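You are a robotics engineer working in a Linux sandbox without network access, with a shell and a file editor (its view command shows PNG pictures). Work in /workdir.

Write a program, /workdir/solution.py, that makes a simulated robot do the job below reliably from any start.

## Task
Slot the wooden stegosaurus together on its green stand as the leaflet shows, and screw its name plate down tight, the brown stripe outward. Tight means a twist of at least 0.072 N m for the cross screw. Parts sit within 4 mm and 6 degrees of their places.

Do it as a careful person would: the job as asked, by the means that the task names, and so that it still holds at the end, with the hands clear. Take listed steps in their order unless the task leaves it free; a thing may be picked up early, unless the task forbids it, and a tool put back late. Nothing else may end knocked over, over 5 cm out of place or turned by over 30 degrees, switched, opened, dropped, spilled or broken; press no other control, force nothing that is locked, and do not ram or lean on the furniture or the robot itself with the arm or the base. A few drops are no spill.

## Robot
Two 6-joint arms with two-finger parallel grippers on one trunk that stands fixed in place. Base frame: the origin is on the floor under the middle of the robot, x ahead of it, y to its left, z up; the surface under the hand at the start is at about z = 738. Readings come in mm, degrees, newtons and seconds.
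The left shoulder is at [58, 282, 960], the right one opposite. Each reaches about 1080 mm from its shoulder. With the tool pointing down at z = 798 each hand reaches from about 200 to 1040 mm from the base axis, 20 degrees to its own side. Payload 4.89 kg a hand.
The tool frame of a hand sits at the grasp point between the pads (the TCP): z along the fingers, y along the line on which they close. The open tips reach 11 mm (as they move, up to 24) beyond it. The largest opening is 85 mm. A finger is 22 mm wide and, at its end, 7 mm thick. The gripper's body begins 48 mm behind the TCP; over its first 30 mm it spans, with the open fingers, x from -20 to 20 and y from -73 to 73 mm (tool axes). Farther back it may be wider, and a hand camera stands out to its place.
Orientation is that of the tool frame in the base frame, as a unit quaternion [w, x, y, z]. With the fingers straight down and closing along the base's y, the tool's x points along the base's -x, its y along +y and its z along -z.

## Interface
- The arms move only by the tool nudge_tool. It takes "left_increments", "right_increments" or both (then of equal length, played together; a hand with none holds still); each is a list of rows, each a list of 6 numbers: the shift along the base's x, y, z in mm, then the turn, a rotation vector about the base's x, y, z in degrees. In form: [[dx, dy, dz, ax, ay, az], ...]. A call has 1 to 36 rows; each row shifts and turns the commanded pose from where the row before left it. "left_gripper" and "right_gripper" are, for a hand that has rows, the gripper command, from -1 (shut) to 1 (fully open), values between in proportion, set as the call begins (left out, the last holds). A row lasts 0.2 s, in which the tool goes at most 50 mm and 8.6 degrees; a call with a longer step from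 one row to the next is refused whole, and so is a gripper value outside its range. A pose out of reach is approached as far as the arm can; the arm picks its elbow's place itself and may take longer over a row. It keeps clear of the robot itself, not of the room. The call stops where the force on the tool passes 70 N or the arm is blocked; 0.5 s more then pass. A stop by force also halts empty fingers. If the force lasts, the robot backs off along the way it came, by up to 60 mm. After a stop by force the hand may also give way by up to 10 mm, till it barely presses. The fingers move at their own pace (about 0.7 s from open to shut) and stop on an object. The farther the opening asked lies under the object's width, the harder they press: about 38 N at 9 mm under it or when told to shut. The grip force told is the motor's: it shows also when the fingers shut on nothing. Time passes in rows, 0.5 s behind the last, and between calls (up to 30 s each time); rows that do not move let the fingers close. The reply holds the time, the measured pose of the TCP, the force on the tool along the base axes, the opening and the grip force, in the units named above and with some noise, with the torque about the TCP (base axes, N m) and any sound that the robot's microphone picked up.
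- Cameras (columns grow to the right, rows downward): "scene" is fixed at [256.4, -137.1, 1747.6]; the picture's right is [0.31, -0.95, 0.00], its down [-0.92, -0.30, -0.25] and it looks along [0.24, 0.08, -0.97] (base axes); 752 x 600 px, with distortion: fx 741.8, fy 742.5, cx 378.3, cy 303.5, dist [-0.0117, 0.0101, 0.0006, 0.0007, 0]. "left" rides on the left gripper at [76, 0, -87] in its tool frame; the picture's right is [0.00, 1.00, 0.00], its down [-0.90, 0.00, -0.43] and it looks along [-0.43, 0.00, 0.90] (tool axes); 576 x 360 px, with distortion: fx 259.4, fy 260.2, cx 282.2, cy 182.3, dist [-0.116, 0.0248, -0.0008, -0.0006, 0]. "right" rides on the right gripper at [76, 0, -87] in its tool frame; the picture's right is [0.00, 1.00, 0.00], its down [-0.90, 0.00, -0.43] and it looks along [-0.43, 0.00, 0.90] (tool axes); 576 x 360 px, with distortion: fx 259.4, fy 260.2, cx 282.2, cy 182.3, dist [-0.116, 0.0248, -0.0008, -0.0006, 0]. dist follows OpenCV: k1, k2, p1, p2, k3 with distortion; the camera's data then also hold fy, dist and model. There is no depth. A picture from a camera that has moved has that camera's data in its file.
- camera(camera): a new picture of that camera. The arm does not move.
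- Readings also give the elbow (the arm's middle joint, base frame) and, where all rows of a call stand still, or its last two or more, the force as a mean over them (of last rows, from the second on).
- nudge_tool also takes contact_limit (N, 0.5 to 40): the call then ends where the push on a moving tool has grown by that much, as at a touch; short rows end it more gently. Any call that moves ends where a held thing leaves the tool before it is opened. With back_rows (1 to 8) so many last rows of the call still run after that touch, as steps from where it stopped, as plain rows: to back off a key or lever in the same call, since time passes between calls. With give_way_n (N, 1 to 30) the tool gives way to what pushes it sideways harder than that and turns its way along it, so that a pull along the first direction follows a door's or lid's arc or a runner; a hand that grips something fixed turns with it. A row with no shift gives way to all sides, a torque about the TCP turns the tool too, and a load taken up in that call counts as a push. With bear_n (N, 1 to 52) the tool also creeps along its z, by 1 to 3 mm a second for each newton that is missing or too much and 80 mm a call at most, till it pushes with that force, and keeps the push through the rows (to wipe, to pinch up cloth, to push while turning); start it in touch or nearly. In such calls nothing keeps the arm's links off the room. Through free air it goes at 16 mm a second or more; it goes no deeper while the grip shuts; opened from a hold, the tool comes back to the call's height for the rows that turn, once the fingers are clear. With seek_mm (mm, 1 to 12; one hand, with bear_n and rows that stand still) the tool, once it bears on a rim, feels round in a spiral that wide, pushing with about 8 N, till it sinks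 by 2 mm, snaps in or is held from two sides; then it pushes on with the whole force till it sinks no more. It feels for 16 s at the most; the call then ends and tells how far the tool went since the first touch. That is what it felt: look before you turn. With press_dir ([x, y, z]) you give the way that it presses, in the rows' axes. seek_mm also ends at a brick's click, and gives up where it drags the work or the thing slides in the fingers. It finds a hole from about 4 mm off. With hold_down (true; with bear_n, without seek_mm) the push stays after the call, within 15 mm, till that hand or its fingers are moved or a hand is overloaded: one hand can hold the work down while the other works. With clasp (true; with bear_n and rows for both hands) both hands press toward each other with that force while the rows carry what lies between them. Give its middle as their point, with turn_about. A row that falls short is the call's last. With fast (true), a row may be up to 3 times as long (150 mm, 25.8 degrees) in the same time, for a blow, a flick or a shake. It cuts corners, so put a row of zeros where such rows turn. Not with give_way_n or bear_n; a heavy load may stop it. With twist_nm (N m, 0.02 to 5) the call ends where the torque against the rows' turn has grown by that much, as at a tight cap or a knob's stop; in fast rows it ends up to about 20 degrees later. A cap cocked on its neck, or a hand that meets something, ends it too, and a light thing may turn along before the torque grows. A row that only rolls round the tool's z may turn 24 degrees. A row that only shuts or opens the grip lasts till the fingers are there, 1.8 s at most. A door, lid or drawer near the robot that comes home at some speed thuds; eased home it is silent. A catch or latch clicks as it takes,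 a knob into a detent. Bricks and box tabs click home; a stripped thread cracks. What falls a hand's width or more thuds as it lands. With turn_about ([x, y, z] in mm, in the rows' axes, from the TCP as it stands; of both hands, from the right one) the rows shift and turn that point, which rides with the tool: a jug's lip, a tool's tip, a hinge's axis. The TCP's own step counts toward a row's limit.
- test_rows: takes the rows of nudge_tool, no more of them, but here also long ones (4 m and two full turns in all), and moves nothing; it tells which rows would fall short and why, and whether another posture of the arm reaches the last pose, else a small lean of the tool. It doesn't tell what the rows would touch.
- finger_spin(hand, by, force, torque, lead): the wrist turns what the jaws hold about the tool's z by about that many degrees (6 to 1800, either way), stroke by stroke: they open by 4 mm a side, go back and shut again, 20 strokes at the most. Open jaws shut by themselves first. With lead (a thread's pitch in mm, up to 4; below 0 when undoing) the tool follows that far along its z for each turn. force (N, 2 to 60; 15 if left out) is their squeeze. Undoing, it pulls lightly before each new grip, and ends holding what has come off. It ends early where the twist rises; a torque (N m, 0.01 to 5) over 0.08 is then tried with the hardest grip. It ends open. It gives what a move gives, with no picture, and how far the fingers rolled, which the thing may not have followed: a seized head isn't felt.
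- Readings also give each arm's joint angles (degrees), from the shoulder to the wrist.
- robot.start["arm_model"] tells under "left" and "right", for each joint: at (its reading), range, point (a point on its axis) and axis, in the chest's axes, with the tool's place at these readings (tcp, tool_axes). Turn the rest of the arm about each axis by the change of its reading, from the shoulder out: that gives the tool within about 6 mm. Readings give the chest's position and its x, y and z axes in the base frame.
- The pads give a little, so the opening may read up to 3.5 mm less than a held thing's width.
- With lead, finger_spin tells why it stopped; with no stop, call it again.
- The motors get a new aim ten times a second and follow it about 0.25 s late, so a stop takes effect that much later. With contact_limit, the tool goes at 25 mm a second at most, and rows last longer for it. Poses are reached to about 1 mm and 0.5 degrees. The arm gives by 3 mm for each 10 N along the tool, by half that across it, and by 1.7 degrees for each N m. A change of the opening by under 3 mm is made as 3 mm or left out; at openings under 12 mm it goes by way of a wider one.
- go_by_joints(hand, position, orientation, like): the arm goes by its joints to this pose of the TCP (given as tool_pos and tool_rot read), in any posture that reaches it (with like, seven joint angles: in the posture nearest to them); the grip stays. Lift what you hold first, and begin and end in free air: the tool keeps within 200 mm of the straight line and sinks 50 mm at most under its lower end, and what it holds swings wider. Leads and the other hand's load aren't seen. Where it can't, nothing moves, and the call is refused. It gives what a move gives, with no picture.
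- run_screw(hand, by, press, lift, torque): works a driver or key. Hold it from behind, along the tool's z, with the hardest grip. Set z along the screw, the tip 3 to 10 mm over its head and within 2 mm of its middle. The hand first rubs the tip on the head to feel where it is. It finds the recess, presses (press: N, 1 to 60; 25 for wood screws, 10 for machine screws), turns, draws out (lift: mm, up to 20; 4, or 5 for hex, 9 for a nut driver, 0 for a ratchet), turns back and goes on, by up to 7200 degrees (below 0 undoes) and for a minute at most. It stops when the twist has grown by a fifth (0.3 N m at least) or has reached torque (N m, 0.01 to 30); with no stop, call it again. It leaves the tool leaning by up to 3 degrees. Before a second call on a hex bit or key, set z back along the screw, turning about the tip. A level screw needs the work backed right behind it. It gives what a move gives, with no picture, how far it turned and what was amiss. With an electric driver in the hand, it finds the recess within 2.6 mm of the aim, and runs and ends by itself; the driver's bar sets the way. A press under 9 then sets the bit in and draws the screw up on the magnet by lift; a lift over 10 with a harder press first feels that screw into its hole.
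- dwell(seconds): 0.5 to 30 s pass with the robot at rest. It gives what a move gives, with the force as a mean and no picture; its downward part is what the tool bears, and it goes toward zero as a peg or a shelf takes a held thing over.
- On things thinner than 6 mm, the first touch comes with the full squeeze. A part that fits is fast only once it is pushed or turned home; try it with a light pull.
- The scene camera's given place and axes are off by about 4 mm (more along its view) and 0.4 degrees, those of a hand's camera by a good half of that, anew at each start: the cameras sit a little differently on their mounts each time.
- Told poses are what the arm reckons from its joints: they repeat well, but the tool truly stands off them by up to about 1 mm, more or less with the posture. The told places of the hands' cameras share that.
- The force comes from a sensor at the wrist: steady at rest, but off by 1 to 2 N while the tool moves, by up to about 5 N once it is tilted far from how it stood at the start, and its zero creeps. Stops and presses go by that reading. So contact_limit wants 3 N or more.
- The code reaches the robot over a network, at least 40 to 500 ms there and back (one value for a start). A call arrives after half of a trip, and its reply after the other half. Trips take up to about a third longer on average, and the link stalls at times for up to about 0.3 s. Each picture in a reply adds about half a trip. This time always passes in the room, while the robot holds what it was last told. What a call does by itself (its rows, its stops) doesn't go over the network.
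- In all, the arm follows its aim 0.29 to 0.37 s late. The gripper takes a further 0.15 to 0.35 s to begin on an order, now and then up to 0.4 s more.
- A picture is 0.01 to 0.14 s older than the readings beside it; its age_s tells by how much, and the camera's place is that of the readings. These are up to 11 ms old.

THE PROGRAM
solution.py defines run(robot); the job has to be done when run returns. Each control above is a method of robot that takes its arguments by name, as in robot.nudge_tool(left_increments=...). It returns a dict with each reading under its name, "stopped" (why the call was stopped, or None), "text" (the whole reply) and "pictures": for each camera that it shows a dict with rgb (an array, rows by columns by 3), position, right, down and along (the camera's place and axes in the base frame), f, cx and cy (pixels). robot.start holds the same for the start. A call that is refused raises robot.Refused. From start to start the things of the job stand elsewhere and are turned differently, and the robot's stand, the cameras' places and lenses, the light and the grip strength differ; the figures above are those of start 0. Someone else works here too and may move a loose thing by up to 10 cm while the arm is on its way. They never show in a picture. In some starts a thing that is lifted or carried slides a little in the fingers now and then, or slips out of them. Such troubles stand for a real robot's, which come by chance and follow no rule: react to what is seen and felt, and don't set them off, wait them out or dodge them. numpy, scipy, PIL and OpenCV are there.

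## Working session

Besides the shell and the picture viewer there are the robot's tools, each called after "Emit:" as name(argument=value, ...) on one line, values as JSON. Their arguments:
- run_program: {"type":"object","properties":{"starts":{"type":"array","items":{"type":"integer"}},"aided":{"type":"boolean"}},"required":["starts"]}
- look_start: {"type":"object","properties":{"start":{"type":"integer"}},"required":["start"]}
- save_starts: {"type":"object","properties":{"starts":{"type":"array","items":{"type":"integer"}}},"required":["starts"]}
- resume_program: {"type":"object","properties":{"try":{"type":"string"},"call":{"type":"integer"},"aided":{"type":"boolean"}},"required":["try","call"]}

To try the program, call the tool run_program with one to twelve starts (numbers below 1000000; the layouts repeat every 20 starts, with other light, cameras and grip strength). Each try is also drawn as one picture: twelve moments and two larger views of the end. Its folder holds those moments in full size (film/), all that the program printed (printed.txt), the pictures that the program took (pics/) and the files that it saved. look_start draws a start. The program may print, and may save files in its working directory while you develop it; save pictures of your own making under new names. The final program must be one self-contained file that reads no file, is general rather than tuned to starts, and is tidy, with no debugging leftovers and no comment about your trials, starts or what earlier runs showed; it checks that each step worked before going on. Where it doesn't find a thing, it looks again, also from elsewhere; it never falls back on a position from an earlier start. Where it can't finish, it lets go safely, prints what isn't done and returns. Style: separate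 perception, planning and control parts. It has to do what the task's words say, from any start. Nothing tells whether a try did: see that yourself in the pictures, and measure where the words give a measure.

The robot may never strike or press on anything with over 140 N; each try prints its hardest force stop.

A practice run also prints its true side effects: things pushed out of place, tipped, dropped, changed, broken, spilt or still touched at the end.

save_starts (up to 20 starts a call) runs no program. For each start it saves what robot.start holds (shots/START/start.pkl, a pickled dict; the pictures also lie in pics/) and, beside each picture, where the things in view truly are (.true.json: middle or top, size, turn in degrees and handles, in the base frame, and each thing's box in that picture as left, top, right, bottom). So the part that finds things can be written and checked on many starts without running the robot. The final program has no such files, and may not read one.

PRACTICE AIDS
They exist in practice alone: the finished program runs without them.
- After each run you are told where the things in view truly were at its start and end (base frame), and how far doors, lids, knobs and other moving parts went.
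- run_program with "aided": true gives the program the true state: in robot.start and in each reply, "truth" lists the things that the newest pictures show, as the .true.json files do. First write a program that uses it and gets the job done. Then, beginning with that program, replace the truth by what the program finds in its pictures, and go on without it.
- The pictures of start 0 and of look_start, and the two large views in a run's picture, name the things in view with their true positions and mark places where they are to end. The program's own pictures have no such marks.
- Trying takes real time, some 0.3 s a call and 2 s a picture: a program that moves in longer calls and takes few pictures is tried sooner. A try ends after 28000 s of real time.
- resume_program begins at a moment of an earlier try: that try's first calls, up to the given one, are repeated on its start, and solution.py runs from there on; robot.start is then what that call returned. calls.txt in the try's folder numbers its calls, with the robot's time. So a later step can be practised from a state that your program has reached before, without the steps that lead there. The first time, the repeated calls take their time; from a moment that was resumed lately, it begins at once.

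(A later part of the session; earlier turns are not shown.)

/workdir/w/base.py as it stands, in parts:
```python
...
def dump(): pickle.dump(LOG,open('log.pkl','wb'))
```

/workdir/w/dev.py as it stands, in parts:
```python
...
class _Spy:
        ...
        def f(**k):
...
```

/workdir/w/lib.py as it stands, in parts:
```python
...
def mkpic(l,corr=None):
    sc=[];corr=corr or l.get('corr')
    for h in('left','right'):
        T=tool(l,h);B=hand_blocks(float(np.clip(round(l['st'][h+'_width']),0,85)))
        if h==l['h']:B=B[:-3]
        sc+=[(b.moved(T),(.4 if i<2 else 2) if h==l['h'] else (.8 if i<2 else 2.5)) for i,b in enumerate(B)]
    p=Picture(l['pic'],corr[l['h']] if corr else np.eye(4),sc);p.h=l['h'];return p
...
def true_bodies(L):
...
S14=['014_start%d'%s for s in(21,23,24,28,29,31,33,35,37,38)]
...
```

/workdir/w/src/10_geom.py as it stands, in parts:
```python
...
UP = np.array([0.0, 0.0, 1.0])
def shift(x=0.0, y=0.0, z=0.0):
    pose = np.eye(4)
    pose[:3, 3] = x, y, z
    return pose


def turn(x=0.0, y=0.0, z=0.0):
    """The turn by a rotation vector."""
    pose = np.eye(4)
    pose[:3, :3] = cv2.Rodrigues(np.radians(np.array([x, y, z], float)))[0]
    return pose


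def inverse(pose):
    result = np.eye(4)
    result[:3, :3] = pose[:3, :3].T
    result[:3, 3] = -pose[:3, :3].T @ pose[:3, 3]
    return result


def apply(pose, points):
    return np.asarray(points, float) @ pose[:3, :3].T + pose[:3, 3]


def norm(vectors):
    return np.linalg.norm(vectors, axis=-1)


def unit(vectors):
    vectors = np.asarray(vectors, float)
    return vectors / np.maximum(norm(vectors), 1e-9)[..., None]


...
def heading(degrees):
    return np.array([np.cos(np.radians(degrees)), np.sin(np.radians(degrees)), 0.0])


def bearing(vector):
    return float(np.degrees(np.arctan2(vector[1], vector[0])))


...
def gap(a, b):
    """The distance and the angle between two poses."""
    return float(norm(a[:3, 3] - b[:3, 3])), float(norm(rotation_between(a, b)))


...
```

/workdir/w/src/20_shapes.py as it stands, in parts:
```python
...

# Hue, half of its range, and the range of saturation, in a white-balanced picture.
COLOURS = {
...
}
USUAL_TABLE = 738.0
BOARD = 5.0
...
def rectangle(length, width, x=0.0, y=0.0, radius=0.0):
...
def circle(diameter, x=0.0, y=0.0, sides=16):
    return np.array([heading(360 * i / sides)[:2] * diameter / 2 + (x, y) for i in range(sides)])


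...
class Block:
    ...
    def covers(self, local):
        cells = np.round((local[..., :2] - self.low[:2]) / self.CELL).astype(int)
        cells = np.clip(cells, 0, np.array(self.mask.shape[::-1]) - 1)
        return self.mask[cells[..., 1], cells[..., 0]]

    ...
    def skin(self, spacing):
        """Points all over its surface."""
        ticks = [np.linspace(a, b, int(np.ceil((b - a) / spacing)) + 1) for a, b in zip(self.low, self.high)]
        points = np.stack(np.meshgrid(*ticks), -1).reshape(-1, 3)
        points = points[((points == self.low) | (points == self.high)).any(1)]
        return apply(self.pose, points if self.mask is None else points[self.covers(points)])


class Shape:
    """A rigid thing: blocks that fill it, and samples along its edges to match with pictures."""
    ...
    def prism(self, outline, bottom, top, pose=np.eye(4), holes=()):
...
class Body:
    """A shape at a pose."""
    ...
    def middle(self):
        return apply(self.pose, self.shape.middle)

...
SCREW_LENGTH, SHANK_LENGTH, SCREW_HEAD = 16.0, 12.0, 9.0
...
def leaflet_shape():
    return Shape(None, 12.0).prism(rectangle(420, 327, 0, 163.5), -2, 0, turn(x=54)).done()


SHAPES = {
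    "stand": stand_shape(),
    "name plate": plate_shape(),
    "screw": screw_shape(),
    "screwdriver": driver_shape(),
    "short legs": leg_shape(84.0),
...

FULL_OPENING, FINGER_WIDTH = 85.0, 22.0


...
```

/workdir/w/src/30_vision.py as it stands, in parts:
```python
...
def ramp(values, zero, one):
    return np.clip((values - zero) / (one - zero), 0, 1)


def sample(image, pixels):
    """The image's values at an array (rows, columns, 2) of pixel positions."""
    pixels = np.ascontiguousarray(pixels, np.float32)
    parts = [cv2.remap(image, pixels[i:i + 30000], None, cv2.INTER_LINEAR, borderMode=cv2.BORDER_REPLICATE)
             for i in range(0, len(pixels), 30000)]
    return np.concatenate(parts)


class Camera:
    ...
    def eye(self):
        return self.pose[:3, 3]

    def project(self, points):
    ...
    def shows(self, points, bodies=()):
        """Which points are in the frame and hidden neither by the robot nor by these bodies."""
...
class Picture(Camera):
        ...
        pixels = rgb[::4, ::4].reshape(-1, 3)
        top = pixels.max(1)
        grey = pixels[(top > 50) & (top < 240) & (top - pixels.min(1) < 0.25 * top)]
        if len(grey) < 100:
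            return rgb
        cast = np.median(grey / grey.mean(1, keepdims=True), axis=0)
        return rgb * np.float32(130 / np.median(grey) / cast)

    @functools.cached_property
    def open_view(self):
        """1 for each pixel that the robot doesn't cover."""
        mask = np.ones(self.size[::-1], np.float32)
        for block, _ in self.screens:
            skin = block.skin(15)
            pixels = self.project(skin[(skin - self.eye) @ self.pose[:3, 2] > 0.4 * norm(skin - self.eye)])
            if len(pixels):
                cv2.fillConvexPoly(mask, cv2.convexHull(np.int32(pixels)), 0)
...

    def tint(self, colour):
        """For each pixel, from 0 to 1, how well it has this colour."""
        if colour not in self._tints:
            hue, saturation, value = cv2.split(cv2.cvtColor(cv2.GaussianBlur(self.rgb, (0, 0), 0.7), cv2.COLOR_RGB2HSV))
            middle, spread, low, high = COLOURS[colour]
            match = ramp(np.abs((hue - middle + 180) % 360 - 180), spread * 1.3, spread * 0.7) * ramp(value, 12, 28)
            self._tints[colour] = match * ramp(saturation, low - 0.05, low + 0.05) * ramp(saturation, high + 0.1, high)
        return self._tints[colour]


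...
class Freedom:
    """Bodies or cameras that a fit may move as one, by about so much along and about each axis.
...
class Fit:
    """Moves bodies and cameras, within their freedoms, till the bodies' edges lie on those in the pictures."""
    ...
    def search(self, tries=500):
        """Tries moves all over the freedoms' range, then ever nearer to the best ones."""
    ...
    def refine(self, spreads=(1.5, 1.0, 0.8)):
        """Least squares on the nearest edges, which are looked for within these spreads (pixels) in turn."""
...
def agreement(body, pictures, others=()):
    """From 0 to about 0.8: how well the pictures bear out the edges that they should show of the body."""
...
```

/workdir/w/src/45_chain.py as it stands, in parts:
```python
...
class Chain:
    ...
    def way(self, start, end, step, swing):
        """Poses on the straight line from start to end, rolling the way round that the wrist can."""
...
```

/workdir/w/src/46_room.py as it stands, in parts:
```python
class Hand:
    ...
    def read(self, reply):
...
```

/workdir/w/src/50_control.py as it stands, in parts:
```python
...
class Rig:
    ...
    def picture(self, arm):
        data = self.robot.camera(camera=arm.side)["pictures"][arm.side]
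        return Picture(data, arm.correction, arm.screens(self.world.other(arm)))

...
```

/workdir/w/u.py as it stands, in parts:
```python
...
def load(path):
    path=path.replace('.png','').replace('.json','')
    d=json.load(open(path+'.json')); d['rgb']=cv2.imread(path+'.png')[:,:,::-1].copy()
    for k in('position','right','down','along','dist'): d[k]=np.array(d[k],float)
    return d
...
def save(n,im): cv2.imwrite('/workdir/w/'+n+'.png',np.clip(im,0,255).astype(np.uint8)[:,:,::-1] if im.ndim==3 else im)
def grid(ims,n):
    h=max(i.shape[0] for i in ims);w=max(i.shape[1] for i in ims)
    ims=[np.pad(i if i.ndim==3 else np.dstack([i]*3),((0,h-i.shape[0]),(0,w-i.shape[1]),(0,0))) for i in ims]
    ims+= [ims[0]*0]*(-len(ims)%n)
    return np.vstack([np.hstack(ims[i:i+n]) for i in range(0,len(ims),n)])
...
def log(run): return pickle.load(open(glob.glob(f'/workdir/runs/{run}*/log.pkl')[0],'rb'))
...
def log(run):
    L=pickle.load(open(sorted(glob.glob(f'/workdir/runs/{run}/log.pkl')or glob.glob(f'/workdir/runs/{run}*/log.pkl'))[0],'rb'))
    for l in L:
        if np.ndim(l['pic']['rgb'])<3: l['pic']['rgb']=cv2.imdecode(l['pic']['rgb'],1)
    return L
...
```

```bash
cd /workdir/w; python - <<'E'
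s=open('src/20_shapes.py').read()
a=s.index('# Hue, half');b=s.index('USUAL_TABLE')
s=s[:a]+'''# In a white-balanced picture: hue, half of its range, least and most saturation, least brightness.
COLOURS = {
    "green": (100, 14, 0.25, 1.0, 30),
    "teal": (168, 17, 0.25, 1.0, 20),
    "blue": (220, 16, 0.25, 1.0, 20),
    "purple": (275, 26, 0.25, 1.0, 20),
    "red": (4, 10, 0.50, 1.0, 30),
    "orange": (25, 5, 0.67, 1.0, 40),
    "yellow": (45, 7, 0.62, 1.0, 40),
    "ply": (35, 4.5, 0.30, 0.56, 40),
    "beech": (27.5, 4, 0.36, 0.60, 35),
    "cap": (20, 4.5, 0.48, 1.0, 50),
    "cream": (31, 18, 0.06, 0.22, 140),
    "white": (0, 300, -1.0, 0.10, 175),
}
'''+s[b:]
s=s.replace('Shape(None, 12.0).prism(rectangle(420','Shape("white", 12.0).prism(rectangle(420')
open('src/20_shapes.py','w').write(s)
s=open('src/30_vision.py').read()
s=s.replace('middle, spread, low, high = COLOURS[colour]','middle, spread, low, high, dim = COLOURS[colour]').replace(''' * ramp(value, 12, 28)
''','''
            match *= ramp(value, 0.8 * dim, 1.2 * dim)
''')
open('src/30_vision.py','w').write(s)
E
cat > src/35_search.py <<'E'


# ======================================================================================
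# Perception: finding things
# ======================================================================================

class Chart:
    """A square of the table's plan, onto whose levels the pictures are laid."""

    CELL, COARSE = 3.0, 6

    def __init__(self, pictures, middle, span):
        self.pictures, self.count = pictures, int(2 * span / self.CELL / self.COARSE) * self.COARSE
        self.corner = np.asarray(middle, float)[:2] - span
        self._layers, self._levels = {}, {}

    def _layer(self, z):
        """For each picture, the pixel that shows each cell of the level, and that pixel's weight."""
        if z not in self._layers:
            ticks = (np.arange(0, self.count, self.COARSE) + (self.COARSE - 1) / 2) * self.CELL
            x, y = np.meshgrid(ticks + self.corner[0], ticks + self.corner[1])
            self._layers[z] = [np.float32(p.project(np.dstack([x, y, np.full_like(x, z)]))) for p in self.pictures]
        maps = [cv2.resize(coarse, (self.count, self.count)) for coarse in self._layers[z]]
        return [(pixels, sample(picture.open_view, pixels)) for picture, pixels in zip(self.pictures, maps)]

    def level(self, colour, z):
        """For each cell of the level, the share of the pictures that have the colour there."""
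        z = 4 * round(z / 4)
        if (colour, z) not in self._levels:
            layer = self._layer(z)
            votes = sum(sample(p.tint(colour), pixels) * weight for p, (pixels, weight) in zip(self.pictures, layer))
            self._levels[colour, z] = votes / (sum(weight for _, weight in layer) + 0.7)
        return self._levels[colour, z]

    def _match(self, colour, points, weights):
        total = np.zeros((self.count, self.count), np.float32)
        for (x, y, z), weight in zip(points, weights):
            dx, dy = (int(np.clip(round(v / self.CELL), 1 - self.count, self.count - 1)) for v in (x, y))
            here = np.s_[max(-dy, 0):self.count - max(dy, 0), max(-dx, 0):self.count - max(dx, 0)]
            there = np.s_[max(dy, 0):self.count + min(dy, 0), max(dx, 0):self.count + min(dx, 0)]
            total[here] += np.float32(weight) * self.level(colour, z)[there]
        return total

    def guesses(self, shape, rest, count):
        """The poses, turned and shifted from the resting one, at which the shape best fills a patch of its colour."""
        random = np.random.default_rng(0)
        halo = shape.points + 7 * unit(shape.left + shape.right)
        halo = halo[cdist(halo, shape.cloud).min(1) > 6]
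        inside = np.vstack([shape.faces, shape.points - unit(shape.left + shape.right)])
        if not shape.tinted.all():
            inside = shape.points[shape.tinted]
        lowest = apply(rest, shape.points)[:, 2].min()
        inside, halo = (random.permutation(p[p[:, 2] < lowest + 105])[:70] for p in (apply(rest, inside), apply(rest, halo)))
        weights = np.r_[np.full(len(inside), 1 / len(inside)), np.full(len(halo), -0.8 / len(halo))]
        peaks = []
        for yaw in np.arange(0, 360, 6 if shape.radius > 60 else 15):
            score = self._match(shape.colour, apply(turn(z=yaw), np.vstack([inside, halo])), weights)
            for _ in range(count):
                _, best, _, cell = cv2.minMaxLoc(score)
                peaks.append((best, shift(*(self.corner + self.CELL * np.array(cell))) @ turn(z=yaw) @ rest))
                cv2.circle(score, cell, 6, -1, -1)
        chosen = []
        for score, pose in sorted(peaks, key=lambda peak: -peak[0])[:40 * count]:
            if len(chosen) < count and score > 0.05 and all(np.any(np.greater(gap(pose, p), (16, 28))) for p in chosen):
                chosen.append(pose)
        return chosen


def best_pictures(body, pictures, others, count):
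    """The pictures that show the most of the body, and largest."""
    cloud = body.cloud[::max(1, len(body.shape.cloud) // 60)]
    others = [other for other in others if other is not body]
    worth = np.array([picture.shows(cloud, others).mean() / norm(picture.eye - body.middle) for picture in pictures])
    return [pictures[i] for i in np.argsort(-worth)[:count] if worth[i] > 0]


def likeliest(name, guesses, pictures, others, spread=(3, 3, 0.5, 0, 0, 4)):
    """The body that is fitted from the guess that the pictures bear out best, and how well they do."""
    best, most = None, 0.0
    for pose in guesses:
        body = Body(name, shape_of(name), pose)
        views = best_pictures(body, pictures, others, 5)
        level = inverse(pose) @ shift(*body.middle)
        Fit([body], views, [Freedom([body], spread, level)], others).search().refine()
        score = agreement(body, views, others)
        if score > most:
            best, most = body, score
    return best, most
E
cat >> src/20_shapes.py <<'E'
E
python - <<'E'
s=open('/workdir/w/src/20_shapes.py').read()
s=s.replace('''
FULL_OPENING, FINGER''','''

def shape_of(name):
    return SHAPES[name.rstrip(" 0123456789")]


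FULL_OPENING, FINGER''')
open('/workdir/w/src/20_shapes.py','w').write(s)
E
cat > t8.py <<'E'
from lib import *
import time,sys
C=pickle.load(open('c14.pkl','rb'))
for r in S14[int(sys.argv[1])::2]:
    L=log(r);B=true_bodies(L);P=[mkpic(l,C[r]) for l in L];tb=B['stand'].pose[2,3]-16;t=time.time()
    ch=Chart(P,B['stand'].middle,480);F=[];o=r[-2:]
    for n,z in(('stand',16),('leaflet',0),('backbone',12),('orange rib',4),('yellow rib',4),('red rib',4),('blue rib',4),('tail spikes',4),('screwdriver',3),('fittings stand',0),('backbone rest',0),('long rack',0),('short rack',0),('tall legs',4),('short legs',4),('head',0),('name plate',20)):
        G=ch.guesses(SHAPES[n],shift(z=tb+z),4);b,s=likeliest(n,G,P,F)
        d,a=gap(b.pose,B[n].pose) if b else (999,0)
        if 'rib' in n or 'legs' in n or 'rack' in n or 'tail' in n or 'driver' in n: a=min(a,180-a)
        o+=' %s %.2f'%(n[:4],s)+(' !%d,%d'%(d,a) if d>3 or a>3 else '')
        if d<10: F.append(b)
    print(o,'%.0fs'%(time.time()-t),flush=True)
E
export OMP_NUM_THREADS=1 OPENBLAS_NUM_THREADS=1; python t8.py 0 & python t8.py 1; wait
```

```text
23 stan 0.63 leaf 0.50 !6,0 back 0.44 oran 0.43 yell 0.51 red  0.52 blue 0.57 tail 0.46 scre 0.39 !0,10 fitt 0.49 back 0.53 long 0.58 shor 0.63 tall 0.59 shor 0.58 head 0.63 name 0.58 22s
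21 stan 0.63 leaf 0.57 !3,0 back 0.47 oran 0.43 yell 0.47 red  0.54 blue 0.51 tail 0.42 scre 0.34 !0,70 fitt 0.25 !37,179 back 0.53 long 0.52 shor 0.59 tall 0.47 shor 0.45 head 0.53 name 0.47 22s
28 stan 0.70 leaf 0.41 !3,0 back 0.41 oran 0.35 yell 0.41 red  0.44 blue 0.39 tail 0.38 scre 0.31 !1,53 fitt 0.43 back 0.49 long 0.53 shor 0.49 tall 0.50 shor 0.46 !443,7 head 0.63 name 0.51 22s
24 stan 0.67 leaf 0.49 back 0.49 oran 0.52 yell 0.40 red  0.39 blue 0.34 !2,3 tail 0.59 scre 0.38 !0,6 fitt 0.41 back 0.56 long 0.55 shor 0.75 tall 0.55 shor 0.55 head 0.65 name 0.15 !313,79 22s
29 stan 0.61 leaf 0.26 !4,0 back 0.47 oran 0.40 yell 0.43 red  0.47 blue 0.49 tail 0.44 scre 0.43 !1,8 fitt 0.46 back 0.46 long 0.56 shor 0.56 tall 0.46 shor 0.48 head 0.60 name 0.54 22s
31 stan 0.59 leaf 0.50 !3,0 back 0.47 oran 0.37 yell 0.39 red  0.37 blue 0.38 tail 0.51 scre 0.44 !0,4 fitt 0.54 back 0.51 long 0.27 !474,83 shor 0.55 tall 0.36 shor 0.51 head 0.49 name 0.52 22s
33 stan 0.56 leaf 0.33 back 0.40 oran 0.39 yell 0.44 red  0.52 blue 0.48 tail 0.42 scre 0.44 fitt 0.48 back 0.51 long 0.47 shor 0.49 tall 0.61 shor 0.54 !454,23 head 0.62 name 0.52 22s
35 stan 0.67 leaf 0.46 !3,0 back 0.52 oran 0.42 yell 0.42 red  0.45 blue 0.49 tail 0.43 scre 0.43 !0,8 fitt 0.46 back 0.53 long 0.54 shor 0.52 !542,45 tall 0.49 shor 0.51 head 0.65 name 0.44 22s
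38 stan 0.64 leaf 0.59 !4,0 back 0.32 oran 0.41 yell 0.38 red  0.39 blue 0.37 tail 0.47 scre 0.38 !0,68 fitt 0.48 back 0.45 long 0.52 shor 0.56 tall 0.52 shor 0.48 head 0.57 name 0.15 !332,98 21sTraceback (most recent call last):
  File "/workdir/w/t8.py", line 9, in <module>
    d,a=gap(b.pose,B[n].pose) if b else (999,0)
                   ~^^^
KeyError: 'leaflet'
```

```bash
cd /workdir/w; cat > t9.py <<'E'
from lib import *
C=pickle.load(open('c14.pkl','rb'));ims=[]
for r in S14:
    L=log(r);B=true_bodies(L);P=[mkpic(l,C[r]) for l in L];oth=[x for x in B.values() if 'screw ' not in x.name]
    for n in('screw 1','screw 2'):
        c=B[n].pose[:3,3];Q=sorted([p for p in P if p.shows(c[None],oth)[0]],key=lambda p:norm(p.eye-c));y=bearing(B[n].pose[:3,0])
        for p in (Q*5)[:5]:
            g=np.arange(-22,22,.4);im=np.clip(sample(p.rgb,p.project(c+g[None,:,None]*heading(y)-g[:,None,None]*heading(y+90))),0,255).astype(np.uint8)
            cv2.putText(im,'%d/%d'%(norm(p.eye-c),len(Q)),(2,10),0,.35,(255,255,0));ims.append(im)
save('a',grid(ims,10))
E
python t9.py
```

```text
(no output)
```

View /workdir/w/a.png

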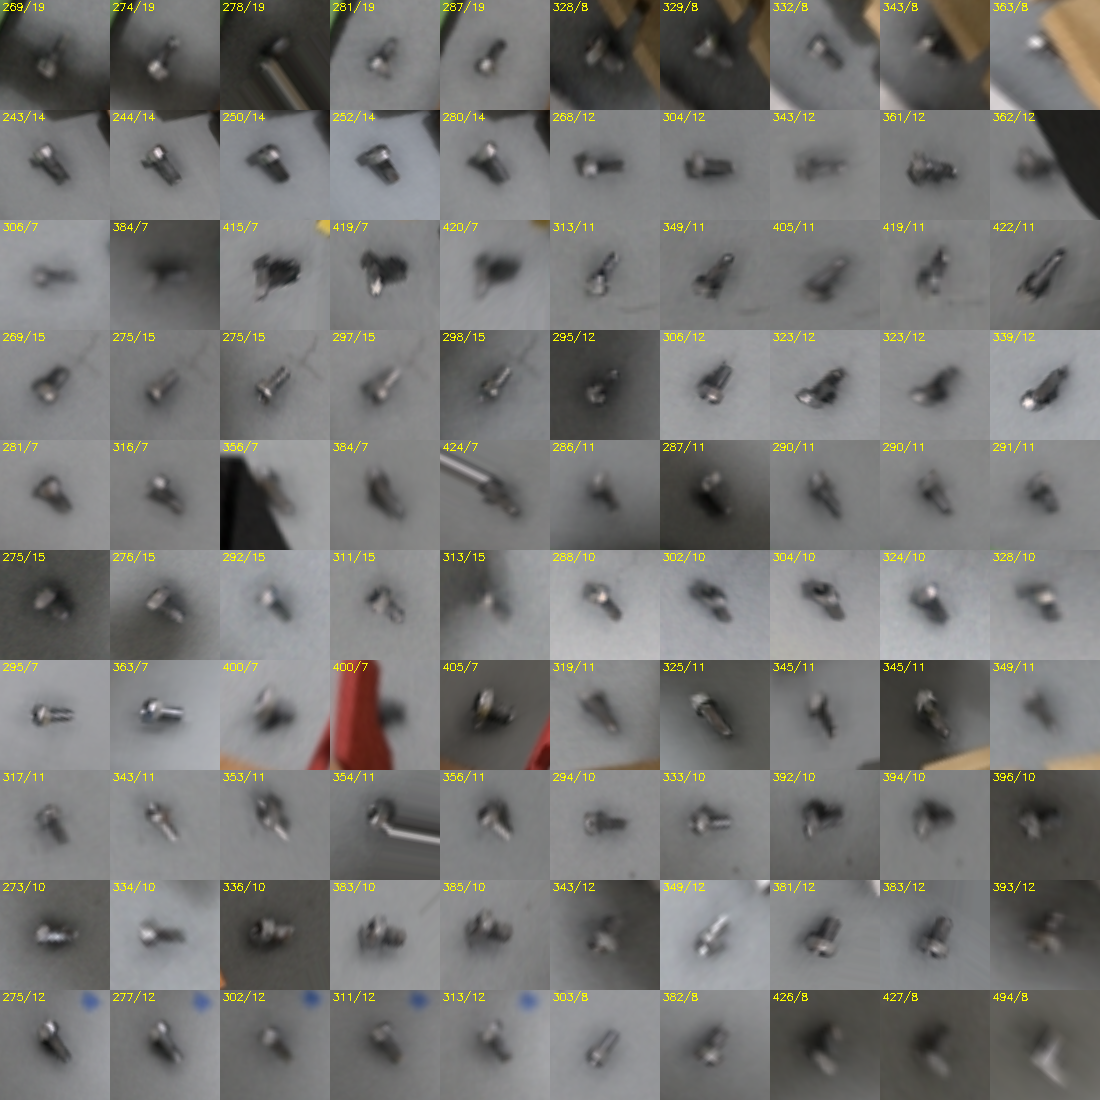

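```bash
cd /workdir/w; cat >> src/35_search.py <<'E'


def table_marks(pictures, middle, span, cell, bodies):
    """Plans of a square of the table: how much darker than its surround each cell is, and how coloured."""
    ticks = np.arange(-span, span + cell / 2, cell)
    points = np.dstack([*np.meshgrid(ticks, ticks), np.zeros((len(ticks),) * 2)]) + middle
    layers, weights = [], []
    for picture in pictures:
        bright = cv2.GaussianBlur(picture.rgb, (0, 0), 0.6)
        grey = bright.mean(2)
        window = 2 * int(np.clip(16 * picture.focal[0] / (picture.eye[2] - middle[2]), 8, 40)) + 1
        ground = np.float32(cv2.medianBlur(np.uint8(np.clip(bright, 0, 255)), window)) + 1
        dark = 1 - grey / ground.mean(2)
        coloured = np.ptp(cv2.GaussianBlur(bright, (0, 0), 1), axis=2) / (bright.max(2) + 15)
        view = picture.open_view.copy()
        for block, pose in [(block, body.pose) for body in bodies for block in body.shape.blocks]:
            picture.blank(view, apply(pose, block.skin(8)))
        pixels = picture.project(points)
        layers.append(sample(np.dstack([dark, np.abs(dark), coloured]), pixels))
        weights.append(np.float32(sample(view, pixels) ** 4 / norm(points - picture.eye) ** 3))
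    layers, weights = np.array(layers), np.array(weights)
    plans = []
    for values in np.moveaxis(layers, 3, 0):
        order = np.argsort(values, axis=0)
        running = np.cumsum(np.take_along_axis(weights, order, 0), axis=0)
        median = np.take_along_axis(order, np.argmax(running >= running[-1] / 2, axis=0)[None], 0)
        plans.append(np.take_along_axis(values, median, 0)[0] * (running[-1] > 0))
    return plans
E
python - <<'E'
s=open('/workdir/w/src/30_vision.py').read()
a=s.index('    @functools.cached_property');b=s.index('    def tint')
s=s[:a]+'''    def blank(self, mask, points):
        """Clears the part of a mask that a convex thing with these points covers."""
        rays = points - self.eye
        pixels = self.project(points[rays @ self.pose[:3, 2] > 0.4 * norm(rays)])
        if len(pixels):
            cv2.fillConvexPoly(mask, cv2.convexHull(np.int32(np.round(pixels))), 0)

    @functools.cached_property
    def open_view(self):
        """1 for each pixel that the robot doesn't cover."""
        mask = np.ones(self.size[::-1], np.float32)
        for block, _ in self.screens:
            self.blank(mask, block.skin(15))
        return cv2.erode(mask, np.ones((9, 9), np.uint8), borderValue=0)

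'''+s[b:]
open('/workdir/w/src/30_vision.py','w').write(s)
E
cat > t10.py <<'E'
from lib import *
import time
C=pickle.load(open('c14.pkl','rb'));R={}
for r in S14:
    L=log(r);B=true_bodies(L);P=[mkpic(l,C[r]) for l in L];oth=[x for x in B.values() if 'screw ' not in x.name];t=time.time()
    m=B['stand'].pose[:3,3]-13*UP
    R[r]=(table_marks(P,m,480,1.5,oth),[(B[n].pose[:2,3]-m[:2]+480)/1.5 for n in('screw 1','screw 2')])
print(time.time()-t);pickle.dump(R,open('m14.pkl','wb'));ims=[]
for r in (S14[0],S14[2],S14[4]):
    (d,a,c),S=R[r];im=np.uint8(np.clip(np.dstack([a*900,a*900,a*900+c*500]),0,255))
    for s in S: cv2.circle(im,np.int32(s),14,(255,0,0))
    ims.append(im)
save('a',grid(ims,3))
E
python t10.py
```

```text
2.267415761947632
```

View /workdir/w/a.png

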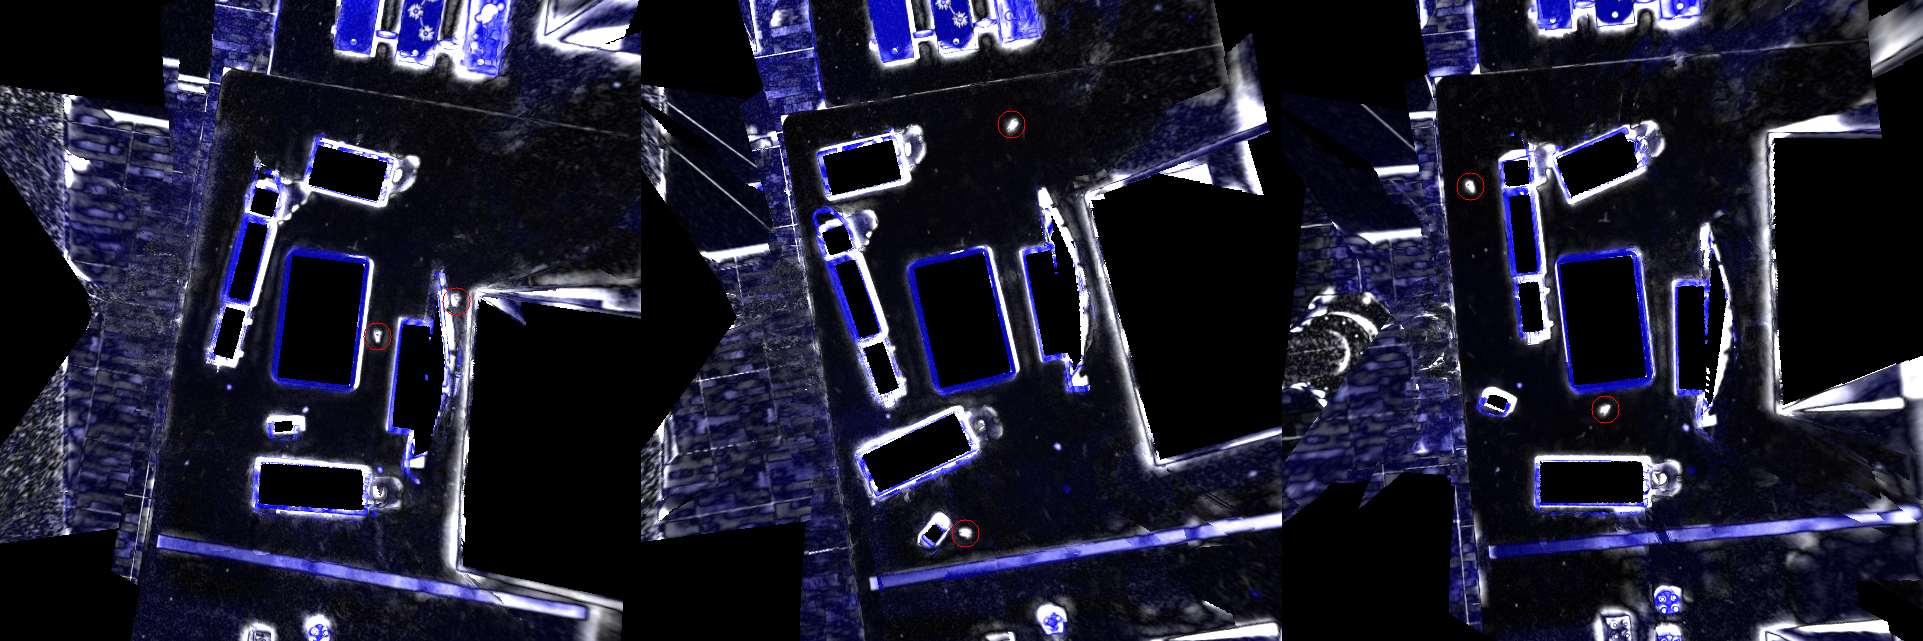

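```bash
cd /workdir/w; python - <<'E'
s=open('/workdir/w/src/35_search.py').read()
s=s.replace('''        layers.append(sample(np.dstack([dark, np.abs(dark), coloured]), pixels))''','''        layers.append(sample(np.dstack([rough, np.abs(dark), coloured]), pixels))''')
s=s.replace('''        view = picture.open_view.copy()''','''        rough = np.sqrt(np.maximum(cv2.cornerMinEigenVal(np.log(grey + 20), window // 8 * 2 + 1), 0)) * window
        view = picture.open_view.copy()''').replace("sample(view, pixels) ** 4","sample(cv2.erode(view, np.ones((7, 7), np.uint8)), pixels) ** 4")
open('/workdir/w/src/35_search.py','w').write(s)
E
sed -i 's/np.dstack(\[a\*900,a\*900,a\*900+c\*500\])/np.dstack([d*100,d*100,d*100+c*500])/' t10.py; python t10.py; cat > t11.py <<'E'
from lib import *
R=pickle.load(open('m14.pkl','rb'));cell=1.5
def ring(p,r,q):
    return np.percentile([np.roll(p,np.round(heading(a)[:2]*r/cell).astype(int),(0,1)) for a in range(0,360,20)],q,axis=0)
for r,((d,a,c),S) in R.items():
    bl=lambda p,s:cv2.GaussianBlur(p,(0,0),s/cell)
    s1=bl(d,2.5)-ring(bl(d,1.5),17,75);s2=bl(a,3)-ring(bl(a,1.5),14,60)
    s=np.sqrt(np.maximum(s1,0)*np.maximum(s2,0))*ramp(np.maximum(bl(c,2),ring(c,14,70)),.2,.1)
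    o=r[-2:]
    for k in range(7):
        _,v,_,p=cv2.minMaxLoc(s);o+=' %s%.2f(%.1f %.2f)'%('*' if min(norm(np.array(S)-p))<5 else ' ',v,s1[p[1],p[0]],s2[p[1],p[0]]);cv2.circle(s,p,9,-1,-1)
    print(o)
E
python t11.py
```

```text
2.406388521194458
21  1.77(3.9 0.81)  1.11(2.5 0.49)  1.10(3.6 0.34)  1.05(3.1 0.36)  1.04(3.2 0.34)  1.03(4.6 0.23)  0.92(2.6 0.33)
23  1.90(7.3 0.50)  1.58(4.6 0.54)  1.50(4.3 0.52)  1.45(4.5 0.47)  1.26(5.7 0.28)  1.24(3.9 0.40) *1.23(4.4 0.35)
24 *1.13(4.2 0.30) *1.06(3.1 0.36)  1.05(3.1 0.36)  1.03(3.1 0.37)  0.97(2.5 0.37)  0.94(3.2 0.27)  0.89(3.6 0.23)
28 *1.29(4.5 0.37)  1.19(3.5 0.40)  1.12(3.7 0.34)  1.01(3.1 0.33)  0.98(2.9 0.33)  0.96(2.7 0.34)  0.92(2.7 0.31)
29 *1.10(3.6 0.34)  1.08(3.6 0.33) *1.00(3.0 0.33)  1.00(2.4 0.42)  0.93(3.3 0.27)  0.92(3.0 0.28)  0.91(3.0 0.28)
31  1.13(3.7 0.35)  1.11(3.6 0.34)  1.10(3.8 0.34)  1.09(3.4 0.34) *1.08(4.1 0.28)  1.05(3.4 0.32)  0.96(3.2 0.29)
33  5.22(7.2 3.76)  4.36(5.3 3.60)  1.57(2.8 0.87)  1.16(0.7 1.97) *1.14(4.9 0.27)  1.05(4.0 0.27)  1.05(1.8 0.61)
35 *1.13(3.8 0.34)  1.11(3.0 0.41)  1.03(3.1 0.34)  1.00(3.5 0.29) *0.98(3.6 0.26)  0.95(3.1 0.30)  0.95(2.7 0.34)
37  6.23(9.4 4.14)  5.87(8.1 4.24)  2.15(1.6 2.90) *1.16(4.1 0.33)  1.13(5.2 0.28)  0.96(2.5 0.37)  0.91(2.4 0.34)
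38  5.63(7.8 4.08)  1.43(1.3 1.54)  1.15(4.1 0.32) *0.98(3.5 0.28)  0.90(2.4 0.34)  0.81(3.6 0.22)  0.81(2.6 0.25)
```

```bash
cd /workdir/w; python - <<'E'
s=open('t11.py').read()
s=s.replace("    o=r[-2:]\n","    o=r[-2:];im=np.uint8(np.clip(np.dstack([d*60,d*60,d*60+c*500]),0,255));ims.append(im)\n    for q in S: cv2.circle(im,np.int32(q),14,(255,0,0))\n").replace("cv2.circle(s,p,9,-1,-1)","cv2.circle(s,p,9,-1,-1);cv2.circle(im,p,10,(0,255,0))").replace("cell=1.5","cell=1.5;ims=[]")+"save('a',grid([ims[0],ims[3],ims[9]],3))\n"
open('t11.py','w').write(s)
E
python t11.py >/dev/null
```

```text
(no output)
```

View /workdir/w/a.png

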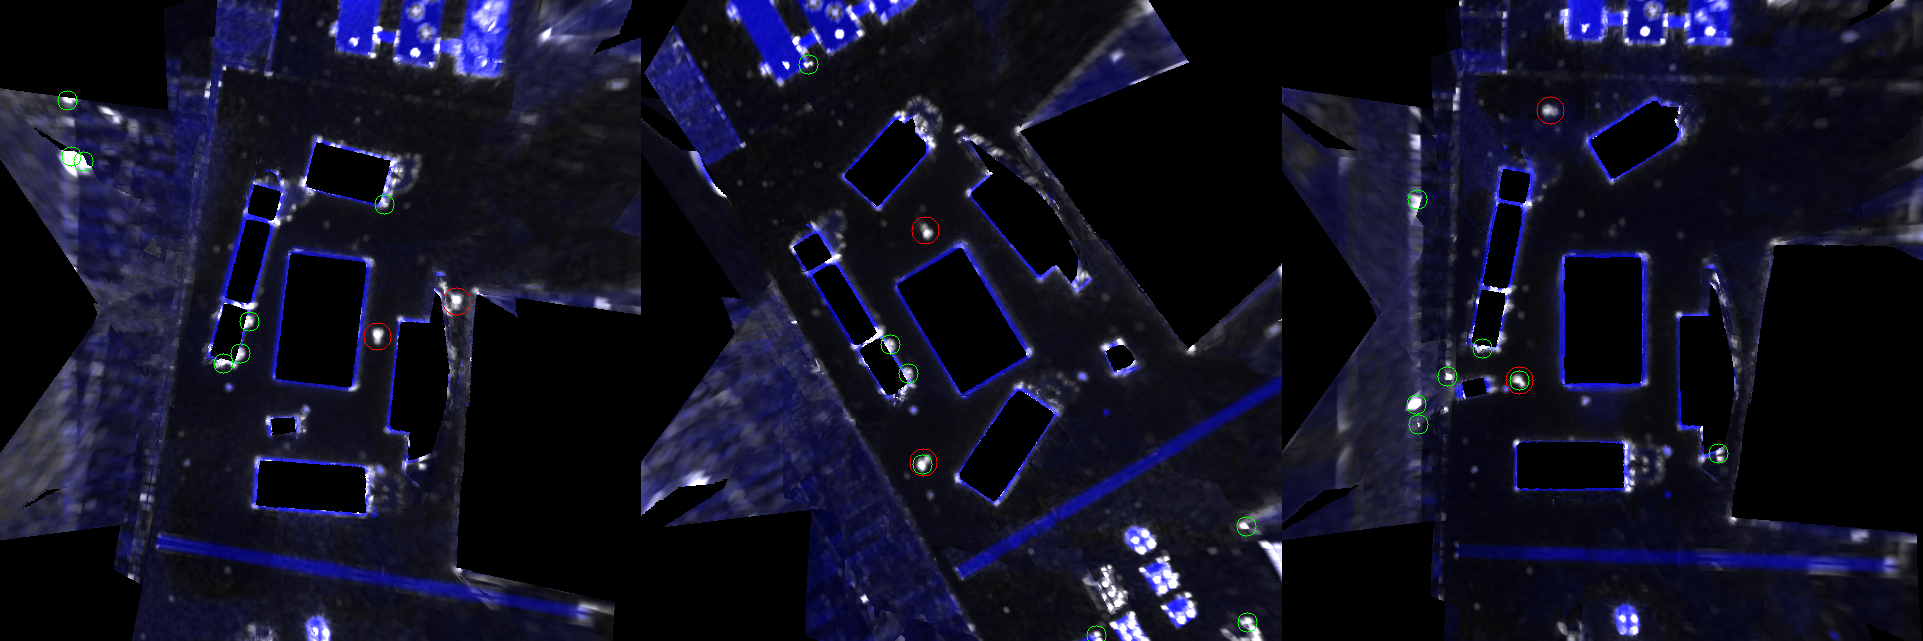

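```bash
cd /workdir/w; python - <<'E'
s=open('/workdir/w/src/35_search.py').read()
a=s.index('def table_marks')
s=s[:a]+'''def weighted_median(values, weights):
    order = np.argsort(values, axis=0)
    running = np.cumsum(np.take_along_axis(weights, order, 0), axis=0)
    middle = np.take_along_axis(order, np.argmax(running >= running[-1] / 2, axis=0)[None], 0)
    return np.take_along_axis(values, middle, 0)[0]


def table_marks(pictures, points, bodies):
    """For a grid of points on the table: how rough, how unlike its surround, how coloured and how often seen each is."""
    layers, views = [], []
    for picture in pictures:
        rgb = cv2.GaussianBlur(picture.rgb, (0, 0), 0.6)
        grey = rgb.mean(2)
        window = 2 * int(np.clip(16 * picture.focal[0] / (picture.eye[2] - points[0, 0, 2]), 8, 40)) + 1
        ground = np.float32(cv2.medianBlur(np.uint8(np.clip(grey, 0, 255)), window))
        rough = np.sqrt(np.maximum(cv2.cornerMinEigenVal(np.log(grey + 20), window // 8 * 2 + 1), 0)) * window
        unlike = np.abs(grey - ground) / (ground + 1) * (ground > 35)
        coloured = np.ptp(cv2.GaussianBlur(rgb, (0, 0), 1), axis=2) / (rgb.max(2) + 15)
        view = picture.open_view.copy()
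        for body in bodies:
            for block in body.shape.blocks:
                picture.blank(view, apply(body.pose, block.skin(8)))
        pixels = picture.project(points)
        layers.append(sample(np.dstack([rough, unlike, coloured]), pixels))
        views.append(sample(cv2.erode(view, np.ones((7, 7), np.uint8)), pixels) > 0.99)
    weights = np.float32([view / norm(points - picture.eye) ** 3 for view, picture in zip(views, pictures)])
    return [weighted_median(values, weights) for values in np.moveaxis(np.array(layers), 3, 0)] + [np.float32(sum(views))]


def glints(pictures, middle, span, bodies, count, views=3):
    """The places of small, rough, colourless things on the bare table, the clearest first."""
    cell = 1.5
    ticks = np.arange(-span, span, cell)
    points = np.dstack([*np.meshgrid(ticks, ticks), np.zeros((len(ticks),) * 2)]) + middle
    rough, unlike, coloured, seen = table_marks(pictures, points, bodies)

    def around(plan, blur, radius=0, percentile=50):
        plan = cv2.GaussianBlur(plan, (0, 0), blur / cell)
        steps = {tuple(np.int32(np.round(heading(angle)[:2] * radius / cell))) for angle in range(0, 360, 20)}
        return np.percentile([np.roll(plan, step, (0, 1)) for step in steps], percentile, axis=0)

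    score = np.maximum(around(rough, 2.5) - around(rough * (seen > 0), 1.5, 17, 75), 0) * np.minimum(around(unlike, 3), 0.4)
    score *= ramp(np.maximum(around(coloured, 2), around(coloured * (seen > 0), 1, 14, 80)), 0.2, 0.1)
    score *= cv2.erode(seen, cv2.getStructuringElement(cv2.MORPH_ELLIPSE, (13, 13))) >= views
    places = []
    for _ in range(count):
        _, best, _, spot = cv2.minMaxLoc(score)
        places += [points[spot[1], spot[0]]] * (best > 0.15)
        glints.scores.append(best) #DEV
        cv2.circle(score, spot, 9, 0, -1)
    return places
glints.scores = [] #DEV


def lying_screw(place, yaw):
    """The pose of a screw that lies on the table with its middle at this place and its tip that way."""
    return shift(*place) @ turn(z=yaw) @ turn(y=-78) @ shift(z=-SCREW_LENGTH / 2)
'''
open('/workdir/w/src/35_search.py','w').write(s)
E
cat > t10.py <<'E'
from lib import *
import time,sys
C=pickle.load(open('c14.pkl','rb'));R={}
for r in S14[int(sys.argv[1])::2]:
    L=log(r);B=true_bodies(L);P=[mkpic(l,C[r]) for l in L];oth=[x for x in B.values() if 'screw ' not in x.name];t=time.time()
    m=B['stand'].pose[:3,3]-12.7*UP;glints.scores.clear();o=r[-2:]
    for g,sc in zip(glints(P,m,480,oth,5),glints.scores):
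        b,s=likeliest('screw',[lying_screw(g,y) for y in range(0,360,30)],P,oth,(2,2,.2,0,0,10))
        tr=[B[n].pose for n in('screw 1','screw 2') if norm(B[n].pose[:3,3]-g)<8]
        o+=' | %.2f %.2f'%(sc,s)+(' * %.1f %d'%(norm((b.middle-tr[0][:3,3])[:2]),bearing(-(inverse(tr[0])@b.pose)[:3,2])) if tr else '')
    print(o,'%.0fs'%(time.time()-t))
E
export OMP_NUM_THREADS=1 OPENBLAS_NUM_THREADS=1; python t10.py 0 & python t10.py 1; wait
```

```text
23 | 3.21 0.36 | 1.61 0.42 * 0.1 -54 | 1.47 0.32 | 1.43 0.25 | 1.30 0.45 9s
28 | 1.71 0.41 * 1.1 53 | 1.40 0.22 | 1.09 0.31 | 0.80 0.26 * 4.7 53 | 0.61 0.32 9s
31 | 1.23 0.36 * 0.7 -47 | 1.23 0.27 | 0.96 0.24 | 0.93 0.34 * 1.1 -48 | 0.90 0.28 8s
35 | 1.43 0.24 | 1.31 0.34 * 2.5 -18 | 1.00 0.28 * 5.7 -46 | 0.86 0.31 | 0.77 0.30 8s
38 | 2.64 0.23 | 1.86 0.20 | 1.02 0.36 * 0.6 -41 | 0.79 0.22 | 0.69 0.31 * 1.2 64 8s
21 | 1.08 0.31 * 1.1 -51 | 0.98 0.45 * 0.5 52 | 0.40 0.23 | 0.38 0.23 | 0.34 0.21 9s
24 | 1.35 0.44 * 1.0 51 | 1.16 0.32 * 2.1 -4 | 0.46 0.20 | 0.44 0.18 | 0.41 0.22 9s
29 | 1.22 0.32 * 0.8 -59 | 1.03 0.36 * 0.9 -58 | 0.88 0.21 | 0.64 0.22 | 0.64 0.28 7s
33 | 1.51 0.20 | 1.39 0.37 * 0.7 -56 | 1.12 0.30 * 2.1 28 | 1.08 0.27 | 0.93 0.34 9s
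37 | 1.43 0.35 * 1.6 7 | 0.91 0.38 * 1.2 57 | 0.65 0.22 | 0.58 0.25 | 0.54 0.28 9s
```

```bash
cd /workdir/w; cat > t10.py <<'E'
from lib import *
import time,sys
C=pickle.load(open('c14.pkl','rb'));R={};ims=[]
for r in S14:
    L=log(r);B=true_bodies(L);P=[mkpic(l,C[r]) for l in L];oth=[x for x in B.values() if 'screw ' not in x.name];t=time.time()
    m=B['stand'].pose[:3,3]-12.7*UP;glints.scores.clear();o=r[-2:]
    for g,sc in zip(glints(P,m,480,oth,5),glints.scores):
        tr=[B[n].pose for n in('screw 1','screw 2') if norm(B[n].pose[:3,3]-g)<8]
        o+=' | %.2f'%sc+('*' if tr else ' (%d,%d)'%tuple((g-m)[:2]))
        if not tr and sc>.5:
            p=sorted([p for p in P if p.shows(g[None],oth)[0]],key=lambda p:norm(p.eye-g))[0];a=np.arange(-40,40,.7)
            im=np.clip(sample(p.rgb,p.project(g+a[None,:,None]*heading(0)-a[:,None,None]*heading(90))),0,255).astype(np.uint8);cv2.putText(im,'%s %.2f'%(r[-2:],sc),(2,10),0,.35,(255,255,0));ims.append(im)
    print(o)
save('a',grid(ims,10))
E
python t10.py
```

```text
21 | 1.08* | 0.98* | 0.40 (-64,-141) | 0.38 (-27,145) | 0.34 (-102,3)
23 | 3.21 (-28,478) | 1.61* | 1.47 (-45,477) | 1.43 (291,-480) | 1.30 (-21,466)
24 | 1.35* | 1.16* | 0.46 (-81,-247) | 0.44 (-64,-393) | 0.41 (6,138)
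28 | 1.71* | 1.40 (202,472) | 1.09 (216,375) | 0.80* | 0.61 (234,426)
29 | 1.22* | 1.03* | 0.88 (16,456) | 0.64 (249,471) | 0.64 (36,451)
31 | 1.23* | 1.23 (-42,457) | 0.96 (10,-472) | 0.93* | 0.90 (102,-468)
33 | 1.51 (72,462) | 1.39* | 1.12* | 1.08 (283,472) | 0.93 (93,156)
35 | 1.43 (-94,435) | 1.31* | 1.00* | 0.86 (-19,478) | 0.77 (-127,478)
37 | 1.43* | 0.91* | 0.65 (193,-225) | 0.58 (403,-253) | 0.54 (210,210)
38 | 2.64 (-276,124) | 1.86 (-231,84) | 1.02* | 0.79 (-277,-180) | 0.69*
```

View /workdir/w/a.png

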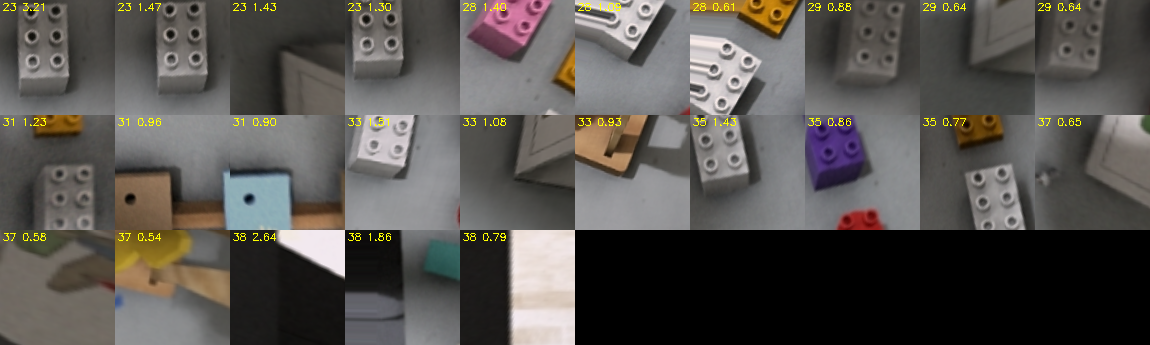

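```bash
cd /workdir/runs; for r in 010 011; do echo "--- $r"; sed -n '/^def go/,$p' ${r}_start6/solution.py | cut -c1-260; grep -E "^run_screw|TR" ${r}_start6/out.txt | cut -c1-520; done
```

```text
--- 010
def go(robot):
    L=A(robot,'left');R=A(robot,'right')
    home={L:pointing_down([450,330,1030]),R:pointing_down([450,-380,1030])}
    print(robot.start['left_joint angles'])
    L.move(raised(L.aim,150),grip=85);L.move(home[L])
    ST=shift(438.5,-73,757)@turn(z=-85.6)
    d=heading(68)*np.sin(np.radians(7))-UP*np.cos(np.radians(7));c=np.array([302,-213,793.])
    G=frame(c-d*(47.5-12),d,heading(68))
    if G[0,0]>0:G=G@turn(z=180)
    for yaw,p in ((0,-25),(0,15),(90,15)): R.look(R.view(c+[0,0,25],yaw,p,200))
    R.move(G@shift(z=-120),G@shift(z=-50),grip=56);R.shot();R.move(G,step=8,contact_limit=5);R.grip(0);R.tr('stubby');R.move(raised(G,120))
    H=pointing_down(apply(ST,[-38,-43,10+83+10]),0)
    R.move(raised(H,80),H,still=1);R.tr('stubby')
    L.look(L.view(apply(ST,[-38,-43,30]),-90,35,190))
    for yaw in (90,-90,0): R.move(pointing_down(H[:3,3],yaw),still=1);L.shot()
  TR [('stubby ', [302.0, -213.0, 793.0], 68.0, 84)]
  TR [('stubby ', [392.0, -39.0, 824.0], -109.0, 90)]
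--- 011
def go(robot):
    L=A(robot,'left');R=A(robot,'right')
    home={L:pointing_down([450,330,1030]),R:pointing_down([450,-380,1030])}
    L.move(raised(L.aim,150),grip=85);L.move(home[L])
    G=pointing_down([300.5,-216.7,829],-22)
    R.move(G@shift(z=-120),G@shift(z=-50),grip=56);R.move(G,step=8,contact_limit=5);R.grip(0);R.tr('stubby');R.move(raised(G,120))
    H=pointing_down([393,-38,767+85+5],0)
    R.move(raised(H,80),H,still=1);R.tr('stubby')
    L.look(L.view([393,-38,790],-90,35,280))
    for i in range(4):
        d=R.call('run_screw',by=1800,press=10,lift=4,torque=.12);L.tr('cross','plate','dinosaur stand','stubby');print(d['right_joint angles'],d['right_contact_force'])
        print(d['text'][-600:])
        if d['stopped']: break
  TR [('stubby ', [302.0, -213.0, 793.0], 69.0, 83)]
  TR [('stubby ', [393.0, -34.0, 821.0], 93.0, 83)]
run_screw {'by': 1800, 'press': 10, 'lift': 4, 'torque': 0.12} 401.1 [392.3 -39.1 852.5] [ 0.     0.034 -0.999] yaw -110 34.4 [0.0, -0.05, -0.03] {'stopped': None, 't': 401.1, 'turned': 391.0}
  TR [('dinosau', [438.0, -74.0, 749.0], -86.0, 0), ('name pl', [395.0, -77.0, 759.0], -86.0, 0), ('cross s', [392.0, -39.0, 758.0], 180.0, 0), ('cross s', [537.0, -257.0, 744.0], 137.0, 77), ('stubby ', [395.0, -39.0, 817.0], 1.0, 83)]
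run_screw {'by': 1800, 'press': 10, 'lift': 4, 'torque': 0.12} 449.3 [390.5 -42.  845.8] [-0.025  0.014 -1.   ] yaw -50 34.4 [0.09, -0.04, -0.02] {'stopped': 'the twist has grown', 't': 449.3, 'turned': 722.0}
  TR [('dinosau', [436.0, -75.0, 749.0], -85.0, 0), ('name pl', [393.0, -78.0, 759.0], -85.0, 0), ('cross s', [390.0, -41.0, 757.0], -119.0, 0), ('cross s', [537.0, -257.0, 744.0], 137.0, 77), ('stubby ', [392.0, -39.0, 810.0], 65.0, 83)]
```

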